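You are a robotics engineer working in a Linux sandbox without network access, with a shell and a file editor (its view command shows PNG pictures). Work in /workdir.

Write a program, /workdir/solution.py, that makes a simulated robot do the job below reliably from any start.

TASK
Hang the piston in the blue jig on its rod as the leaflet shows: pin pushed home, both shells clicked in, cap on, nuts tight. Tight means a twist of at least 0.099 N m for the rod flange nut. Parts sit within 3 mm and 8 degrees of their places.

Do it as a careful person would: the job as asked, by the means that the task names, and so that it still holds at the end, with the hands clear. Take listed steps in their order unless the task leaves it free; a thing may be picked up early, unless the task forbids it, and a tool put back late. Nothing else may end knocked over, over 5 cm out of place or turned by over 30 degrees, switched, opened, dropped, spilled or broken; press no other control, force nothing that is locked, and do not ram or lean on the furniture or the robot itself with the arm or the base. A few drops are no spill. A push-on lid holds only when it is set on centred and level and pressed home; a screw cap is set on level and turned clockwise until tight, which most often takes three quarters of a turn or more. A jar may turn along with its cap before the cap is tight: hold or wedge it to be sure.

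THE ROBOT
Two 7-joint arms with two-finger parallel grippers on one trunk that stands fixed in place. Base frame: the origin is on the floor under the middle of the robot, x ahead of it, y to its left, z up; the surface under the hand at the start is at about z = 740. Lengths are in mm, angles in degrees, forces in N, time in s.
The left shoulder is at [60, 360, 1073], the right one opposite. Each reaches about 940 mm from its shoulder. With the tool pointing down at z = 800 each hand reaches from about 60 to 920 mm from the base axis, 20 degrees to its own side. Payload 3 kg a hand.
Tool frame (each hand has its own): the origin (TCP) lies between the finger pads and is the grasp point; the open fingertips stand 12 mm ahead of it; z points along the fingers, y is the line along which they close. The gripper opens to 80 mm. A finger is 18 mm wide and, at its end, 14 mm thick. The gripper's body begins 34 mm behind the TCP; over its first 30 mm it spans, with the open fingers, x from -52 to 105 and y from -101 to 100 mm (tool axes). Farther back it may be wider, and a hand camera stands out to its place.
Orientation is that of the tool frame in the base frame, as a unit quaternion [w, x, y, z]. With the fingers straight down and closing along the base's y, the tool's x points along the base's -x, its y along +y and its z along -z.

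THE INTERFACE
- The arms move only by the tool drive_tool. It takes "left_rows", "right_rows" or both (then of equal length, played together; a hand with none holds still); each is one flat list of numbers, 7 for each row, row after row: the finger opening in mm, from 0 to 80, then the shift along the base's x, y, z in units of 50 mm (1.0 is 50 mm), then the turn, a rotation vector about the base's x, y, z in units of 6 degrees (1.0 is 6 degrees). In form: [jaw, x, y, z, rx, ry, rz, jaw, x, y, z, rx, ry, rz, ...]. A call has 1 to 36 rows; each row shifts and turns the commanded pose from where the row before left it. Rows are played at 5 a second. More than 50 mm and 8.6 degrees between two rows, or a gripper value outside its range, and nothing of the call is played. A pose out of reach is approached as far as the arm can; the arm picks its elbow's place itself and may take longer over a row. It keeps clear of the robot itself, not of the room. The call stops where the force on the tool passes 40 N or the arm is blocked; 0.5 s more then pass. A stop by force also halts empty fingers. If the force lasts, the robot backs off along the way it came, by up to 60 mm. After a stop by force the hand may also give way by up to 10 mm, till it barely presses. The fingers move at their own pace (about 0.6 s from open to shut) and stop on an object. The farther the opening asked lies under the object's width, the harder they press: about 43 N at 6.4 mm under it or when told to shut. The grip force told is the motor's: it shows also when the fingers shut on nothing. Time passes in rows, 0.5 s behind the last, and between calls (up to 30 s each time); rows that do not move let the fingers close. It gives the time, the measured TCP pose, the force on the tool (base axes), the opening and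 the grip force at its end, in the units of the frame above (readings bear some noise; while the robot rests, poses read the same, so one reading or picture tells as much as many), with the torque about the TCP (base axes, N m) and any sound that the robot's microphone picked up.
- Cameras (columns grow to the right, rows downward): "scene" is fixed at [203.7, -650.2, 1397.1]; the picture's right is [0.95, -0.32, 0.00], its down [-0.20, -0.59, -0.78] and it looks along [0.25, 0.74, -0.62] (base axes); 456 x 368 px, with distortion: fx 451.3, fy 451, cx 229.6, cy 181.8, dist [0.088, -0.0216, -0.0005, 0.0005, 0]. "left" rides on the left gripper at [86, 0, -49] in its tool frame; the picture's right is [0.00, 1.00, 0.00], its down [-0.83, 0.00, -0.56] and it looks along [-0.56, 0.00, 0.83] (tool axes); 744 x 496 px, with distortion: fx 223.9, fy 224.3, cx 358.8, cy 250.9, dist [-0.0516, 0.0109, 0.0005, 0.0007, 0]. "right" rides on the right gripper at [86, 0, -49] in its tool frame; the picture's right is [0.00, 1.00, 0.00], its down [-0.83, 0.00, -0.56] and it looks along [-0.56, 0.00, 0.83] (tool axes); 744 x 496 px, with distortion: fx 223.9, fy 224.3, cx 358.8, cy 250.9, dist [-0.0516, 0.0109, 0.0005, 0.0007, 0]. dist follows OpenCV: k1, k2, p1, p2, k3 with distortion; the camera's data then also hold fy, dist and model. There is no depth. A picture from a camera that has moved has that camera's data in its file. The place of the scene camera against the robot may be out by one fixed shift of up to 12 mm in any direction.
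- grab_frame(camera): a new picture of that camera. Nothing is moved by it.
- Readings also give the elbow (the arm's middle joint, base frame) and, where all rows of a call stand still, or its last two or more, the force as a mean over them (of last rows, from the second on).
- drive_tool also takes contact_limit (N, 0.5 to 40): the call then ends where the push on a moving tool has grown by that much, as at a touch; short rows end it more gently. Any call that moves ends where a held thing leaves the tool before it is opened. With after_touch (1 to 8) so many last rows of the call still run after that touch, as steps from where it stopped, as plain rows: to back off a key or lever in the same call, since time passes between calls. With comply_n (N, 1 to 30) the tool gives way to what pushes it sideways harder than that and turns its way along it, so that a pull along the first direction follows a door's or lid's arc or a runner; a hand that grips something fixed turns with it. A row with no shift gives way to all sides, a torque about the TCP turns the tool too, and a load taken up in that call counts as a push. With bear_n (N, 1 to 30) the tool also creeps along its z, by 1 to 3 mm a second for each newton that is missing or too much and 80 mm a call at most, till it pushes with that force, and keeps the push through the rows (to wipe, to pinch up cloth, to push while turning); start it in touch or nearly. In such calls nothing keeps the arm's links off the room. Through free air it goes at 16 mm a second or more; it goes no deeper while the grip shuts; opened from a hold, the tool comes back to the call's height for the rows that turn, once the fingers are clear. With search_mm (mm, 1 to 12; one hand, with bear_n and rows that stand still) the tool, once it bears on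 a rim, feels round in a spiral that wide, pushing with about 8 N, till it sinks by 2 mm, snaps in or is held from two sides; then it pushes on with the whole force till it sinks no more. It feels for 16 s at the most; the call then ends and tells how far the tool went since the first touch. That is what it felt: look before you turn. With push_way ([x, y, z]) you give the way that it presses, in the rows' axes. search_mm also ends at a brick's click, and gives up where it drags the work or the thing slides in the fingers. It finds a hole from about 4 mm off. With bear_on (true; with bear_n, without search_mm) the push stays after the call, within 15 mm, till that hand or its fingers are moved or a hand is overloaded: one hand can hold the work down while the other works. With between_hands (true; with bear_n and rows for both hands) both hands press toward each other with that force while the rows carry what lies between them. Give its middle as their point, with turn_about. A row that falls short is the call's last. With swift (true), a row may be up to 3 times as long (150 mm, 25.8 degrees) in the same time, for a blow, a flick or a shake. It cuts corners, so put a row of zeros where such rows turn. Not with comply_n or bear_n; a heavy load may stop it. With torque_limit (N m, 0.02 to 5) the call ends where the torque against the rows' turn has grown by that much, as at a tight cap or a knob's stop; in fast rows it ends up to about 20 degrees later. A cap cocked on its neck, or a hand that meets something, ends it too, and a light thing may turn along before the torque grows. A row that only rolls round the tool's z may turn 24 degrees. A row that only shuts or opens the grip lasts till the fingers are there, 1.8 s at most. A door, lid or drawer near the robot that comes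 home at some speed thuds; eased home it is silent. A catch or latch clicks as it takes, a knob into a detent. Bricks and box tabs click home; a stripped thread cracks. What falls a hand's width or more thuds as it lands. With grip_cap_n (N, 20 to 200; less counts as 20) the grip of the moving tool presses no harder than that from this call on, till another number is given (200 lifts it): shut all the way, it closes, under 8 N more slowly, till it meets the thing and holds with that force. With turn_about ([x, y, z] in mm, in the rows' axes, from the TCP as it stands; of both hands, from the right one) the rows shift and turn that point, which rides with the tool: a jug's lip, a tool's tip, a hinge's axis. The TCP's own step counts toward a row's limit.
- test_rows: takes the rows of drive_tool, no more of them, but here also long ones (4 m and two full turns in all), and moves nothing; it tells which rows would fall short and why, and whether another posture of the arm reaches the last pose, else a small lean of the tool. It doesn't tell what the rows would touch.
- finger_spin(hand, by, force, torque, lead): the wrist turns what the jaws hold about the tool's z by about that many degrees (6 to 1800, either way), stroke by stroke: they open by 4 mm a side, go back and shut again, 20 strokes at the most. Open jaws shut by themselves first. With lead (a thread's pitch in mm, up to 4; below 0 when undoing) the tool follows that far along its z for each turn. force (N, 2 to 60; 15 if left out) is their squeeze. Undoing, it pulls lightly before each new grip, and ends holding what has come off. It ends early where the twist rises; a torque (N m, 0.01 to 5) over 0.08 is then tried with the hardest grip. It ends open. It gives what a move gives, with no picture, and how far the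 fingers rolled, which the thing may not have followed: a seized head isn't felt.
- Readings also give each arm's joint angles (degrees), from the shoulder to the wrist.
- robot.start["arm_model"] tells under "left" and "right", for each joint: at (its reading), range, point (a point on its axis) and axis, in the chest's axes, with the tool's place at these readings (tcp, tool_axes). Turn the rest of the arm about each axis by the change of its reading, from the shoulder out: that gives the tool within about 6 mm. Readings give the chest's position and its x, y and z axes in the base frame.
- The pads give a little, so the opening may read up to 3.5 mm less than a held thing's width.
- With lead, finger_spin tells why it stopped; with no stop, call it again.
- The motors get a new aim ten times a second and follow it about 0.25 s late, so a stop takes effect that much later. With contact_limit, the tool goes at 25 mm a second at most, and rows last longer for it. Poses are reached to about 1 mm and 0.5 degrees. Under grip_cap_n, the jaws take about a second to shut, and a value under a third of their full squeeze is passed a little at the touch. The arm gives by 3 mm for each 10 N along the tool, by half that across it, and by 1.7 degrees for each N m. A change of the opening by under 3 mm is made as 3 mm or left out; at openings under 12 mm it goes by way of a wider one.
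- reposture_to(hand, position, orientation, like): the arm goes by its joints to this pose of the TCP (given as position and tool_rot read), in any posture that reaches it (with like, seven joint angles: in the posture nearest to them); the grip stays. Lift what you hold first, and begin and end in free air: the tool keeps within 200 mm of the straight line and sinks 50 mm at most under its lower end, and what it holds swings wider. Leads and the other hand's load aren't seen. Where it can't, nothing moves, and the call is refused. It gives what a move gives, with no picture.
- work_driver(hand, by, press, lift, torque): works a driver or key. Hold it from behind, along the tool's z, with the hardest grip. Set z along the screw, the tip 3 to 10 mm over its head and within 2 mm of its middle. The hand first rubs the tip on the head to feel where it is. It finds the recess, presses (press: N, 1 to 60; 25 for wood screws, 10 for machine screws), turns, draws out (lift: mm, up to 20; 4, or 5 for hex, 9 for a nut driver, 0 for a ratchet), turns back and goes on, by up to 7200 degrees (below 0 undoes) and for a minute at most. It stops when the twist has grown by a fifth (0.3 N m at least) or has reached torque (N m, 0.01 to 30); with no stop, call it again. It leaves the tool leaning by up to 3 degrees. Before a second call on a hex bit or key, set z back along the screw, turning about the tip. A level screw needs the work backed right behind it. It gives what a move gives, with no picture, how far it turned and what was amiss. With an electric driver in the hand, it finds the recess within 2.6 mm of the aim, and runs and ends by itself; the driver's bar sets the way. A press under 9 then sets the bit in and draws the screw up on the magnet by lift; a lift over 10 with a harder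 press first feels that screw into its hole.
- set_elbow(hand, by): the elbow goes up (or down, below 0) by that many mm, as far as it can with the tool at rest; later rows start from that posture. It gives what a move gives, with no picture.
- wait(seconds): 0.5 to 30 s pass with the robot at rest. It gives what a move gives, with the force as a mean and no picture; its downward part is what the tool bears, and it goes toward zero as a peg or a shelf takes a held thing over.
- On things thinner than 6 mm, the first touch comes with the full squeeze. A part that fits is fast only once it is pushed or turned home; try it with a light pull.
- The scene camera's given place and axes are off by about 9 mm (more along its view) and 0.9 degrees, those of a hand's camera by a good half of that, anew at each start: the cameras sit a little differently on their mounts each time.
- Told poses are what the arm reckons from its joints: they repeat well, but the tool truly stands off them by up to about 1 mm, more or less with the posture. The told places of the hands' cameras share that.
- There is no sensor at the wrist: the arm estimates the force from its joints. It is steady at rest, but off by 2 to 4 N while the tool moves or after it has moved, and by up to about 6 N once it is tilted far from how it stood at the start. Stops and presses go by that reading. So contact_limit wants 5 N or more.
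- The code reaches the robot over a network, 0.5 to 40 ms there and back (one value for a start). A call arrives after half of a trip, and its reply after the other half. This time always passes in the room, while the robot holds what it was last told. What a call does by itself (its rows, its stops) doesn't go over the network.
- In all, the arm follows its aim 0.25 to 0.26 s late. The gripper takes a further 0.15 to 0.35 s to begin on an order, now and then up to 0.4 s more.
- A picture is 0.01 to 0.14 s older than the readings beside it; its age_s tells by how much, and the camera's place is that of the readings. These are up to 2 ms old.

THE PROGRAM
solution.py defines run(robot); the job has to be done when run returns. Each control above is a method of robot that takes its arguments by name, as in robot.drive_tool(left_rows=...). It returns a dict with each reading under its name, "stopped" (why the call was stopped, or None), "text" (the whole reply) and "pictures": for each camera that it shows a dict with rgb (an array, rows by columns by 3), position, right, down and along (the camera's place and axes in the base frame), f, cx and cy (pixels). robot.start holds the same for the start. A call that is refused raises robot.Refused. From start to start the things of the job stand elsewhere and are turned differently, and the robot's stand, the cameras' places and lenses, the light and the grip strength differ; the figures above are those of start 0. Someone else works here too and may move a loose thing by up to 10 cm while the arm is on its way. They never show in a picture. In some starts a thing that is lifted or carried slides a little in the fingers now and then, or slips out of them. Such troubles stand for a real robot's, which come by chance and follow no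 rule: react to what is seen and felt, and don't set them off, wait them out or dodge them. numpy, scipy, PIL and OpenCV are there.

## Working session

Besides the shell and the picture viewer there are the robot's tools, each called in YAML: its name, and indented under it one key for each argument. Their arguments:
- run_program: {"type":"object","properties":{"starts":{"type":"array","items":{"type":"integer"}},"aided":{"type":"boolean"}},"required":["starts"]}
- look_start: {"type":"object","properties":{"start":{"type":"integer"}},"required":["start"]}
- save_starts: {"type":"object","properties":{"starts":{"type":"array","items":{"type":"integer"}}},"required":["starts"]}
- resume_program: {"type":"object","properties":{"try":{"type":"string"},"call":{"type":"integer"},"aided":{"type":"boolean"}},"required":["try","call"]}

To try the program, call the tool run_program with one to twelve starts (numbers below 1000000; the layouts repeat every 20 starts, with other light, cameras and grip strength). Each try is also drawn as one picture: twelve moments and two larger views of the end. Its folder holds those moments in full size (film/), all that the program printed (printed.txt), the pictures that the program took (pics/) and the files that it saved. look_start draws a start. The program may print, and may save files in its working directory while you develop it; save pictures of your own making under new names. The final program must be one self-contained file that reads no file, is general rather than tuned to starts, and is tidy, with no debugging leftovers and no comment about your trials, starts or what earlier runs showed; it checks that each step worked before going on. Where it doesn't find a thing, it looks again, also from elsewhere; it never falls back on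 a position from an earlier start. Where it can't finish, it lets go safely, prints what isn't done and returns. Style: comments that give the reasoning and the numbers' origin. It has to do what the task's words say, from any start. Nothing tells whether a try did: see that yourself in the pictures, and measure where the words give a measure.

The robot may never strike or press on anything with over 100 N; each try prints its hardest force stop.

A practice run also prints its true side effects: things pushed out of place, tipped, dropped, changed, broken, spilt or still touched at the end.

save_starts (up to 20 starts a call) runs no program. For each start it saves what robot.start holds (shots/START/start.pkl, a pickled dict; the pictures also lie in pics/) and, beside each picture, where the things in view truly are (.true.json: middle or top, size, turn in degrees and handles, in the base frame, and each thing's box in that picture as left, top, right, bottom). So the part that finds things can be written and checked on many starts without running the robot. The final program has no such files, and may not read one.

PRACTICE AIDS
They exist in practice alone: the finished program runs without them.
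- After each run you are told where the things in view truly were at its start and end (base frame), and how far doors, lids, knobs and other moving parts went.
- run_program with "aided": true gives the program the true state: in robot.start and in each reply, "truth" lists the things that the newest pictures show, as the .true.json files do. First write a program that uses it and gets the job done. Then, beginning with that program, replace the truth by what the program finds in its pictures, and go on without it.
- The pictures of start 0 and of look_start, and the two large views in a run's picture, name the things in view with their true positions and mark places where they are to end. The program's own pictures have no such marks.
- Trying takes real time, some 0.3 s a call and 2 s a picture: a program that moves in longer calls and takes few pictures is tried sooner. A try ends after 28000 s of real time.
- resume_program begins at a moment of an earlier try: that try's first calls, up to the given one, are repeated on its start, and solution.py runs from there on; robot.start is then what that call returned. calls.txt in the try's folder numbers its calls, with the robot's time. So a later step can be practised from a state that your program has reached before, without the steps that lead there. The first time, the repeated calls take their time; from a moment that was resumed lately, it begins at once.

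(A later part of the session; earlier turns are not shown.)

```bash
cd /workdir && ls src dev | head -150 && wc -l src/*.py && cat src/d_vision.py
```

```text
dev:
ba.py
c0.npy
cal.py
cal0.pkl
cal1.pkl
common.py
crop.py
dir0.pkl
dir1.pkl
e1.py
e10.py
e11.py
e12.py
e13.py
e14.py
e15.py
e16.py
e17.py
e2.py
e20.py
e21.py
e22.py
e23.py
e24.py
e25.py
e26.py
e3.py
e4.py
e5.py
e6.py
e7.py
e8.py
e9.py
ed.py
held.pkl
jig.pkl
l.py
l.sh
lay.py
layouts.json
lean.pkl
lg.sh
lib0.py
lib1.py
m2.sh
m_brd.py
m_jig.py
m_rod.py
meas.py
mk.sh
mk_nutcases.py
mock.py
mos.png
mos.py
nutcases.pkl
o1.py
res.py
show.py
snap.py
src_bak1
src_bak2
src_bak3
src_bak4
src_bak5
src_bak6
src_bak7
src_bak8
src_bak9
src_old
t_ag.py
t_bias.py
t_cal.py
t_cal2.py
t_dir.py
t_edge.py
t_f.py
t_fall.py
t_false.py
t_false2.py
t_find.py
t_fix.py
t_flip.py
t_flip2.py
t_flip3.py
t_held.py
t_held2.py
t_held3.py
t_hex.py
t_hs.py
t_ik.py
t_kind.py
t_l2.py
t_leaf.py
t_lean.py
t_lean2.py
t_loc.py
t_look.py
t_mem.py
t_mos.py
t_norm.py
t_nut.py
t_nut2.py
t_one.py
t_pad.py
t_pad2.py
t_pad3.py
t_pad4.py
t_parts.py
t_pick.py
t_pin.py
t_rank.py
t_reg.py
t_rep.py
t_rk.py
t_rodchk.py
t_roll.py
t_set.py
t_shell.py
t_side.py
t_side2.py
t_side3.py
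t_side4.py
t_sight.py
t_slid.py
t_slip.py
t_stock.py
t_stuck.py
t_tries.py
t_w.py
t_w2.py
t_w3.py
tr.py
two.sh
unused.py
v.png
v1.png
v2.png
v3.png
wr.py
wrap.py
x1.py

src:
a_geom.py
b_models.py
c_kin.py
d_vision.py
e_kinds.py
f_scene.py
   266 src/a_geom.py
   117 src/b_models.py
   164 src/c_kin.py
   423 src/d_vision.py
   163 src/e_kinds.py
   271 src/f_scene.py
   122 src/g_arm.py
   609 src/h_hands.py
   432 src/i_job.py
  2567 total


# ---------------------------------------------------------------------------------------------
# Pictures, and fitting the solids' edges to them
# ---------------------------------------------------------------------------------------------


class Body:
    """A pose to be fitted, with the solid that shows it.

    The prior says how far it is expected from where it starts: three shifts and three turns in
    the axes `frame`, about the point `pivot` of the solid. With no prior it stays as it is.
    A held body's pose is in the tool's frame.
    """

    def __init__(self, solid, T, prior=None, frame=np.eye(3), pivot=(0, 0, 0), held=False):
        self.solid, self.T, self.home, self.held = solid, T.copy(), T.copy(), held
        self.prior = None if prior is None else np.array(prior, float)
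        self.frame, self.pivot = frame[:3, :3], np.array(pivot, float)
        self.score = 0.0

    def placed(self, view):
        return view.tool @ self.T if self.held else self.T

    def again(self, nudge=np.zeros(6)):
        """A copy to be fitted anew from where this one has got to, or from a step beside."""
        body = Body(self.solid, self.T, self.prior, self.frame, self.pivot, self.held)
        body.step(np.asarray(nudge, float))
        body.home = body.T
        return body

    def offset(self):
        moved = apply(self.T, self.pivot) - apply(self.home, self.pivot)
        return np.r_[moved @ self.frame, turn_of(self.T @ inv(self.home)) @ self.frame]

    def step(self, d):
        centre = apply(self.T, self.pivot)
        change = pose(centre + self.frame @ d[:3], turn(self.frame @ d[3:])) @ pose(-centre)
        self.T = change @ self.T


def doubled(v):
    """Flat vectors at twice their angle, and with their length squared."""
    x, y = v[..., 0], v[..., 1]
    return np.stack([x * x - y * y, 2 * x * y], -1)


def told_camera(picture):
    axes = np.array([picture[k] for k in ("right", "down", "along")], float).T
    return pose(picture["position"], squared(axes))


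class View:
    """One picture of a hand camera. The mount (a Body) holds that camera's error."""

    def __init__(self, picture, tool, opening, mount):
        self.told, self.tool, self.opening, self.mount = told_camera(picture), tool, opening, mount
        self.focal = np.array([picture["f"], picture.get("fy", picture["f"])])
        self.middle = np.array([picture["cx"], picture["cy"]])
        self.dist = np.array(picture.get("dist", np.zeros(5)), float)
        rgb = picture["rgb"].astype(np.float32)
        # A common brightness, so that one scale of edge strength serves every exposure.
        self.rgb = cv2.GaussianBlur(rgb * (125 / max(np.percentile(rgb, 75), 30)), (0, 0), 0.6)
        self.size = np.array(rgb.shape[1::-1])
        self.hand = Body(hand_solid(opening), np.eye(4), held=True)
        # Each pixel's edge as a vector at twice its angle: the two sides of a thin wall add up,
        # and speckles cancel. Its length goes from 0 for grain (slope 1) to 1 (slope over 10).
        slopes = [cv2.Sobel(self.rgb, cv2.CV_32F, *d, scale=1 / 8) for d in ((1, 0), (0, 1))]
        edges = doubled(np.stack(slopes, -1)).sum(2)
        self.edges = edges / (norm(edges) + 25)[..., None]

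    @property
    def camera(self):
        return self.told @ self.mount.T

    def adrift(self, body, spread):
        """This view with a mount of its own, which may shift by `spread` across the body's ray.

        Along the ray it may shift by 2% more: blur makes things look larger or smaller by that.
        """
        ray = apply(inv(self.told) @ body.placed(self), body.solid.middle)
        across = unit(np.cross((0, 1, 0), ray))
        view, prior = copy(self), (spread, spread, spread + 0.02 * norm(ray), 0.01, 0.01, 0.01)
        view.mount = Body(None, self.mount.T, prior,
                          np.c_[across, np.cross(unit(ray), across), unit(ray)])
        return view

    def pixels(self, X):
        """Where points in the camera's frame appear."""
        z = np.maximum(X[..., 2], 1e-3)
        x, y = np.clip(X[..., 0] / z, -3, 3), np.clip(X[..., 1] / z, -3, 3)
        k1, k2, p1, p2, k3 = self.dist
        r = x * x + y * y
        g = 1 + r * (k1 + r * (k2 + r * k3))
        bent = np.stack([x * g + 2 * p1 * x * y + p2 * (r + 2 * x * x),
                         y * g + p1 * (r + 2 * y * y) + 2 * p2 * x * y], -1)
        return bent * self.focal + self.middle

    def project(self, P):
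        return self.pixels(apply(inv(self.camera), P))

    def inside(self, uv, margin=5):
        return ((uv > margin) & (uv < self.size - 1 - margin)).all(-1)

    def sample(self, uv, image=None):
        u, v = (np.atleast_2d(uv[..., k]).astype(np.float32) for k in (0, 1))
        return cv2.remap(self.rgb if image is None else image, u, v, cv2.INTER_LINEAR)

    def shows(self, P, screens):
        """Which of the points (base frame) are in the picture and behind none of the screens."""
        keep = self.inside(self.project(P))
        for screen in screens:
            i, back = np.flatnonzero(keep), inv(screen.placed(self))
            keep[i] = ~screen.solid.hides(apply(back, P[i]), apply(back, self.camera[:3, 3]))
        return keep

    def uncovered(self, screens):
        """A mask that is 0 where the picture shows the hand or one of the screens, else 1."""
        mask = np.ones(self.rgb.shape[:2], np.uint8)
        share = np.arange(4)[:, None] / 4      # the lens bends long edges, so they are cut up
        for screen in (*screens, self.hand):
            to_camera = inv(self.camera) @ screen.placed(self)
            for faces in (f for p in screen.solid.prisms if not p.floor for f in p.faces()):
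                X = apply(to_camera, faces)
                X = X[X[..., 2].min(1) > 5, :, None]
                for face in self.pixels(X + share * (np.roll(X, -1, 1) - X)):
                    cv2.fillPoly(mask, [face.reshape(-1, 2).round().astype(np.int32)], 0)
        return cv2.erode(mask, np.ones((5, 5), np.uint8), borderValue=0).astype(np.float32)

    def edge_near(self, uv, normal, reach):
        """Offset along the normal and strength of the likeliest edge within reach pixels."""
        at = np.arange(-reach - 1, reach + 1.01, 0.5)
        line = uv[:, None] + at[:, None] * normal[:, None]
        aside = (normal[:, ::-1] * (1, -1))[:, None]
        profile = sum(self.sample(line + k * aside) for k in (-1, 0, 1)) / 3
        slope = norm(profile[:, 2:] - profile[:, :-2])
        left, mid, right = slope[:, :-2], slope[:, 1:-1], slope[:, 2:]
        merit = ((mid > left) & (mid >= right)) * np.sqrt(mid) * np.exp(-(at[2:-2] / reach) ** 2)
        best = np.arange(len(uv)), merit.argmax(1)
        a, b, c = left[best], mid[best], right[best]
        offset = at[2:-2][best[1]] + 0.25 * (a - c) / np.minimum(a - 2 * b + c, -1e-6)
        return np.clip(offset, -reach, reach), b * (merit[best] > 0)


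def edge_points(body, view, others, spacing=1.8):
    """Points of the body's edges that the view should show: own place, pixel and normal there."""
    T, solid = body.placed(view), body.solid
    eye = apply(inv(T), view.camera[:3, 3])
    P, along = solid.outline(eye, spacing * norm(eye - solid.middle) / view.focal[0])
    screens = [b for b in others if b is not body] + [view.hand] * bool(solid.prisms)
    keep = view.shows(apply(T, P), screens)
    P, along = P[keep], along[keep]
    uv = view.project(apply(T, P))
    return P, uv, unit(view.project(apply(T, P + 0.1 * along)) - uv)[:, ::-1] * (1, -1)


def match_edges(body, view, others, reach):
    """Edge points of the body, the picture's edges nearest to them, normals and weights."""
    P, uv, normal = edge_points(body, view, others)
    if len(P) < 3:
        return None
    offset, strength = view.edge_near(uv, normal, reach)
    found = uv + normal * offset[:, None]
    parallel = np.clip((unit(view.sample(found, view.edges)[0]) * doubled(normal)).sum(1), 0, 1)
    # Grain gives slopes of about 2 a pixel; from 14 on an edge counts in full.
    return P, found, normal, np.clip((strength - 2.5) / 11.5, 0, 1) * np.sqrt(parallel)


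def support(body, view, screens):
    """The pixels and normals of the body's edge points, and how well each is borne out.

    An edge that crosses the body's own counts against it.
    """
    _, uv, normal = edge_points(body, view, screens)
    edges = view.sample(uv, view.edges)[0] if len(uv) else uv
    return uv, normal, (edges * doubled(normal)).sum(1)


def agreement(body, views, screens, masks=None):
    """How well the pictures show the body's edges: 0.4 to 0.7 if it is there, else under 0.4.

    Where a mask is 0 nothing counts for it.
    """
    total, count = 0.0, 20      # a handful of points may lie on edges by chance
    for k, view in enumerate(views):
        uv, _, along = support(body, view, screens)
        total += along @ view.sample(uv, masks[k])[0] if masks and len(uv) else along.sum()
        count += len(uv)
    return float(total / count)


def weakest_side(body, views, screens):
    """The agreement of the edges that run in the worst direction: 0.15 to 0.6 if it is there.

    A long straight line, such as the bench's edge, can bear out one side of any outline.
    """
    total, count = 0.0, 1
    for view in views:
        _, normal, along = support(body, view, screens)
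        weights = ((1 + doubled(normal) @ circle(1, n=24).T) / 2) ** 2
        total += len(along) * (along @ weights / (weights.sum(0) + 3)).min()
        count += len(along)
    return total / count


def fit(bodies, views, reaches=(5, 3, 2, 1.5), screens=(), mounts=(), masks=None):
    """Move the bodies (and camera mounts) till their edges lie on the pictures' edges.

    Leaves each body's agreement with the pictures in its score. Returns the first body.
    """
    free = [b for b in (*bodies, *mounts) if b.prior is not None]
    slot = {id(b): slice(6 * k, 6 * k + 6) for k, b in enumerate(free)}
    for reach in reaches:
        matches = [(b, v, m) for b in bodies for v in views
                   for m in [match_edges(b, v, (*bodies, *screens), reach)] if m]
        for _ in range(3):
            H, g = np.zeros((6 * len(free),) * 2), np.zeros(6 * len(free))
            for b, v, (P, uv, normal, weight) in matches:
                T, camera = b.placed(v), v.camera
                W = apply(T, P)
                X = apply(inv(camera), W)
                now = v.pixels(X)
                miss = ((now - uv) * normal).sum(1)
                slope = np.stack([((v.pixels(X + d) - now) * normal).sum(1)
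                                  for d in np.eye(3) * 0.05], 1) / 0.05
                J = np.zeros((len(P), len(g)))
                if id(b) in slot:
                    world = slope @ camera[:3, :3].T
                    axes = v.tool[:3, :3] @ b.frame if b.held else b.frame
                    lever = np.radians(np.cross(W - apply(T, b.pivot), world))
                    J[:, slot[id(b)]] = np.c_[world @ axes, lever @ axes]
                if id(v.mount) in slot:
                    axes = v.mount.T[:3, :3].T @ v.mount.frame
                    lever = np.radians(np.cross(X, slope))
                    J[:, slot[id(v.mount)]] = -np.c_[slope @ axes, lever @ axes]
                # Neighbouring points err together, so each counts as if good to 3 pixels only.
                w = weight / 9 / (1 + (miss / (0.3 * reach)) ** 2)
                H += (J.T * w) @ J
                g += J.T @ (w * miss)
            for b in free:
                s = slot[id(b)]
                H[s, s] += np.diag(b.prior ** -2)
                g[s] += b.offset() / b.prior ** 2
            change = np.linalg.solve(H, -g)
            for b in free:
                b.step(change[slot[id(b)]])
    for b in bodies:
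        b.score = agreement(b, views, (*bodies, *screens), masks)
    return bodies[0]


def settle(body, views, screens, masks=None, reaches=(4, 2.5, 1.5)):
    """Fit one body. Of a few near pictures the last counts most: the hand goes on from there."""
    if len(views) > 3:
        return fit([body], views, reaches, screens, masks=masks)
    views = [view.adrift(body, 0.4 if view is views[-1] else 0.9) for view in views]
    return fit([body], views, reaches, screens, [view.mount for view in views], masks)


def refit(body, views, screens, nudges=(), masks=None, rounds=1):
    """Fit the body anew, also nudged off its pose either way, for so many rounds at most.

    A nudged fit wins only if it is clearly better.
    """
    best = settle(body.again(), views, screens, masks)
    for _ in range(rounds):
        nudged = [body.again(sign * np.array(nudge)) for nudge in nudges for sign in (1, -1)]
        others = [settle(other, views, screens, masks, (6, 4, 2.5, 1.5)) for other in nudged]
        body = max([best, *others], key=lambda b: b.score + 0.03 * (b is best))
        if body is best:
            break
        best = body
    return best


def hemisphere(count):
    """Evenly spread directions with z >= 0 (a golden spiral)."""
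    z, a = (np.arange(count) + 0.5) / count, np.arange(count) * 2.39996
    return np.c_[np.sqrt(1 - z * z) * np.cos(a), np.sqrt(1 - z * z) * np.sin(a), z]


class Search:
    """Looks for one solid in a patch of the room (centre, half sizes in x and y).

    The pictures' edges are carried into grids at several heights over the bench, or over the
    `ground` with what lies flat on it. An edge that truly lies at a grid's height falls on the
    same cells from all sides, so the solid is found by sliding its edge points over these grids.
    """

    # Edge directions are rounded to these: level ones every 15 degrees, and sloping ones.
    DIRECTIONS = np.vstack([np.c_[arc(1, 0, 165, 12), np.zeros(12)], hemisphere(36)[8:]])
    UNIT = 100      # the grids are large, so they hold small whole numbers

    def __init__(self, solid, views, masks, centre, half, cell, ground=None):
        self.solid, self.views, self.cell, self.layers, self.tensors = solid, views, cell, {}, {}
        self.shape = (2 * np.array(half) / cell).astype(int) + 1
        # The solid's middle lies in the patch; its edges may stand out of it by this many cells.
        self.margin = int(solid.radius / cell) + 2
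        size = self.shape + 2 * self.margin
        self.grid = np.stack([*(np.indices(size) - self.margin) * cell, np.zeros(size)], -1)
        self.grid += np.asarray(centre, float) - (*half, 0)
        if ground:
            self.grid[..., 2] = ground(self.grid.reshape(-1, 3)).reshape(size)
        self.images = []
        for view, clear in zip(views, masks):
            # Edges are widened to half a cell, or they would fall between the cells.
            blur = 0.45 * cell * view.focal[0] / norm(view.camera[:3, 3] - centre)
            edges = cv2.GaussianBlur(view.edges * clear[..., None], (0, 0), blur)
            self.images.append(np.dstack([edges, clear]))

    def tensor(self, level):
        """Q for each cell, such that d Q d says how well an edge along d is seen there."""
        if level not in self.tensors:
            total, count = 0, 0
            for view, image in zip(self.views, self.images):
                X = apply(inv(view.camera) @ shift(0, 0, level * self.cell), self.grid)
                X = X.astype(np.float32)
                c, s, clear = np.moveaxis(view.sample(view.pixels(X), image), -1, 0)
                x, y = (X[..., k] / np.maximum(X[..., 2], 1) for k in (0, 1))
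                # Near pictures count more: they show finer detail.
                weight = (X[..., 2] > 20) / (1 + (X * X).sum(-1) / 350 ** 2)
                c, s = (k * weight / np.sqrt(1 + x * x + y * y) for k in (c, s))
                xz, yz, zz = c * x + s * y, s * x - c * y, c * (y * y - x * x) - 2 * s * x * y
                R = view.camera[:3, :3].astype(np.float32)
                total += np.stack([-c, -s, xz, -s, c, yz, xz, yz, zz], -1) @ np.kron(R, R).T
                count += weight * clear
            # A place that hardly any picture shows gets little evidence.
            mean = total / (count + 0.1 * len(self.views))[..., None]
            self.tensors[level] = np.clip(mean * self.UNIT, -127, 127).round().astype(np.int8)
        return self.tensors[level]

    def layer(self, level, k):
        if (level, k) not in self.layers:
            d = self.DIRECTIONS[k].astype(np.float32)
            seen = self.tensor(level) @ np.outer(d, d).ravel()
            self.layers[level, k] = seen.round().astype(np.int16)
        return self.layers[level, k]

    def places(self, rest, yaws, count=3, lifts=(0,), points=70):
        """The best (strength, pose) with the solid lying as in `rest`, or `lifts` cells higher."""
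        rest = shift(*-apply(rest, self.solid.middle)[:2], 0) @ rest
        # The template holds what is seen from above and from four sides, 30 degrees off.
        eyes = apply(inv(rest), np.vstack([[0, 0, 400], np.c_[circle(200, n=4), [350] * 4]]))
        step = sum(len(self.solid.outline(eye, 1.0)[0]) for eye in eyes) / points
        P, along = map(np.vstack, zip(*[self.solid.outline(eye, step, (k + 0.5) / 5)
                                        for k, eye in enumerate(eyes)]))
        best, which = np.zeros((2, *self.shape), np.int16)
        poses, (w, h) = [], self.shape
        for yaw in yaws:
            T = rz(yaw) @ rest
            cells = np.round(apply(T, P) / self.cell).astype(int) + (self.margin, self.margin, 0)
            kinds = np.abs(along @ T[:3, :3].T @ self.DIRECTIONS.T).argmax(1)
            for lift in lifts:
                score = np.zeros(self.shape, np.int16)
                for (i, j, level), k in zip(cells.tolist(), kinds.tolist()):
                    score += self.layer(level + lift, k)[i:i + w, j:j + h]
                np.putmask(which, score > best, len(poses))
                np.maximum(best, score, out=best)
                poses.append(shift(0, 0, lift * self.cell) @ T)
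        peaks = np.argwhere(best == ndimage.maximum_filter(best, 7))
        peaks = peaks[np.argsort(-best[tuple(peaks.T)])[:count]]
        patch = self.grid[self.margin:, self.margin:]
        return [(best[i, j] / self.UNIT / len(P), pose(patch[i, j]) @ poses[which[i, j]])
                for i, j in peaks]


def varied(strengths, points, count, handicap):
    """Which finds to follow up: the strongest, with a handicap for each one taken close by."""
    for _ in range(min(count, len(points))):
        k = strengths.argmax()
        strengths = strengths - handicap * (norm(points - points[k]) < 15)
        strengths[k] = -np.inf
        yield k


def mount_from_pads(view):
    """The camera's shift on its mount (up to 20 mm) under which the finger pads lie on edges."""
    to_camera = inv(view.told) @ view.tool
    P, along = pad_solid(view.opening).outline(inv(to_camera)[:3, 3], 2.0)
    X = apply(to_camera, P)
    wanted = -doubled(unit(view.pixels(apply(to_camera, P + 0.1 * along)) - view.pixels(X)))
    edges = cv2.GaussianBlur(view.edges, (0, 0), 0.8)
    across = np.arange(-16, 17)
    shifts = np.stack(np.meshgrid(across, across, np.arange(-20, 21, 1.5)), -1).reshape(-1, 3)
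    merit = (view.sample(view.pixels(X - shifts[:, None]), edges) * wanted).sum((1, 2))
    return pose(shifts[merit.argmax()])


def warmth(shell, views, screens):
    """How much redder than blue a shell's faces look: copper 0.25 to 0.4, silver under 0.1."""
    wall = np.vstack([arc(r, -160, -20, 9) for r in (SADDLE, LINING)])
    P = apply(shell.T, np.c_[np.zeros(len(wall)), wall])
    seen = [v.sample(v.project(P))[0][v.shows(P, [shell, v.hand, *screens])] for v in views]
    rgb = np.vstack(seen)
    return float(np.median((rgb[:, 0] - rgb[:, 2]) / (rgb.sum(1) + 20))) if len(rgb) else 0.0


def right_way_up(cap, views, screens):
    """The cap as it was fitted, or turned over if the pictures clearly speak for that.

    Its outline is the same either way, and its plain back may agree better on average than the
    faint edges of its bore. So the edges are added up, each by what it has over chance (0.25).
    The wrong way up then falls short by 0.15 to 0.3 a point.
    """
    over = copy(cap)
    over.T = over.home = cap.T @ shift(0, 0, CAP_HEIGHT) @ ry(180)
    own, other = (np.concatenate([support(body, view, screens)[2] for view in views]) - 0.25
                  for body in (cap, over))
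    return settle(over, views, screens) if other.sum() - own.sum() > 0.07 * len(own) else cap


def six_sidedness(nut, view, screens):
    """How far the edges round a standing nut's top keep to six directions.

    Seen from above, its hexagon gives 0.35 to 0.75 and its round flange under 0.1.
    """
    flat = np.moveaxis(np.mgrid[-9:9.1:0.25, -9:9.1:0.25], 0, -1)
    P = np.dstack([flat, np.full(flat.shape[:2], NUT_HEIGHT / 2)]) + apply(nut.T, NUT.middle)
    dx, dy = np.gradient(view.sample(view.project(P)).sum(-1))
    ring = (norm(flat) > 5.8) & (norm(flat) < 7.7)
    slopes = (dx + 1j * dy)[ring][view.shows(P[ring], [view.hand, *screens])]
    weight = np.abs(slopes) ** 2
    return np.abs(weight @ np.exp(6j * np.angle(slopes))) / weight.sum() if weight.any() else None
```

```bash
cd /workdir && cat dev/t_flip3.py && cat dev/two.sh && cat dev/snap.py && cat dev/t_loc.py
```

```text
__name__='x'; exec(open('/workdir/dev/t_loc.py').read())
from types import SimpleNamespace as NS
fs=sorted(glob.glob('/workdir/runs/04[126]*/s*_refit_cap_held.pkl')+glob.glob('/workdir/runs/03[89]*/s*_refit_cap_held.pkl'))
n=0
for f in fs[int(sys.argv[1])::2]:
    r=f.split('/')[-2]; tag=f.split('/')[-1][1:-4]
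    vs,bs,os_=rsnap(r,tag); sc,part=scene_of([o for o in os_ if o.name!='cap'],'cap'); part.body=bs[1]; n+=1
    try: ok=Hands.check_grip(NS(scene=sc),NS(part=part),vs)
    except Setback as e: print(r,tag,len(vs),e,'%.2f'%part.body.score,flush=True)
print('n',n)
#!/bin/bash
cd /workdir; export OMP_NUM_THREADS=1
timeout 560 python3 dev/$1 0 "${@:2}" > /tmp/a0.txt 2>&1 & timeout 560 python3 dev/$1 1 "${@:2}" > /tmp/a1.txt 2>&1; wait; sort /tmp/a0.txt /tmp/a1.txt
# snap.py RUN pat [pat..]: overlay of the fitted bodies on the snapshot's views
exec(open('/workdir/dev/common.py').read())
items=[]
for pat in sys.argv[2:]:
    vs,bs,os_=rsnap(sys.argv[1],pat)
    items+=[(v,bs[:1],f'{pat} v{v.n}',os_) for v in vs[-3:]]
draw(items,cols=min(3,len(items)),size=(520,440))
# t_loc.py RUNGLOB [name pattern] : re-run locate on the near snapshots
exec(open('/workdir/dev/common.py').read())
import re
NAMES = {'rod': 'connecting rod', 'cap': 'rod cap', 'pin': 'wrist pin', 'copper shell': 'copper bearing shell', 'silver shell': 'silver bearing shell', 'first nut': 'nut', 'second nut': 'nut'}
KINDS={'rod':ROD_KIND,'cap':CAP_KIND,'pin':PIN_KIND,'copper shell':SHELL_KIND,'silver shell':SHELL_KIND,'first nut':NUT_KIND,'second nut':NUT_KIND}
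SOL={'jig':JIG,'piston':PISTON,'board':BOARD,'tray':TRAY,'leaflet':LEAFLET,'neighbour':NEIGHBOUR}
if os.environ.get('X'): exec(os.environ['X'])
def scene_of(os_,name):
    part=Part(name,KINDS[name],{'copper shell':True,'silver shell':False}.get(name)); sc=Scene([part]); sc.floor=740.
    for k,b in enumerate(os_):
        if b.name in SOL: b.solid=SOL[b.name]
        sc.fixed[b.name if b.name not in sc.fixed else b.name+str(k)]=b
    return sc,part
if __name__=='__main__':
  items=[]
  for f in sorted(glob.glob(f'/workdir/runs/{sys.argv[1]}/s*_loc_*.pkl')):
    if len(sys.argv)>2 and not re.search(sys.argv[2],f): continue
    d=pickle.load(open(f,'rb'))
    if len(d['views'])>3: continue
    r=f.split('/')[-2]; tag=f.split('/')[-1][1:-4]; name=tag[8:].replace('_',' ')
    vs,bs,os_=rsnap(r,tag); sc,part=scene_of(os_,name)
    tr=[t for t in vs[-1].truth if t['name'].endswith(NAMES[name])]
    if not tr: continue
    ref=apply(bs[0].T,part.solid.middle) if bs else vs[-1].tool[:3,3]
    t=min(tr,key=lambda t:norm(np.array(t['centre'])-ref)); c=np.array(t['centre']); t0=time.time()
    ok=sc.locate(part,vs,c+(3,-3,0),(25,25)); mid=(part.solid.skin.min(0)+part.solid.skin.max(0))/2
    old='%s %s'%((c-apply(bs[0].T,mid)).round(1),bs[0].T[2,:3].round(2)) if bs else ''
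    print(r,tag,'tilt',t['tilt'],'|',('err %s up %s sc %.2f %s'%((c-apply(part.body.T,mid)).round(1),part.body.T[2,:3].round(2),part.body.score,'LEAN'*bool(part.body.prior[2]==5))) if ok else 'NONE','| old',old,'%.0fs'%(time.time()-t0),flush=True)
    if ok: items.append((vs[-1],[part.body],r[:3]+tag,os_))
  if items: draw(items[:12],cols=min(4,len(items)),size=(400,340))
```

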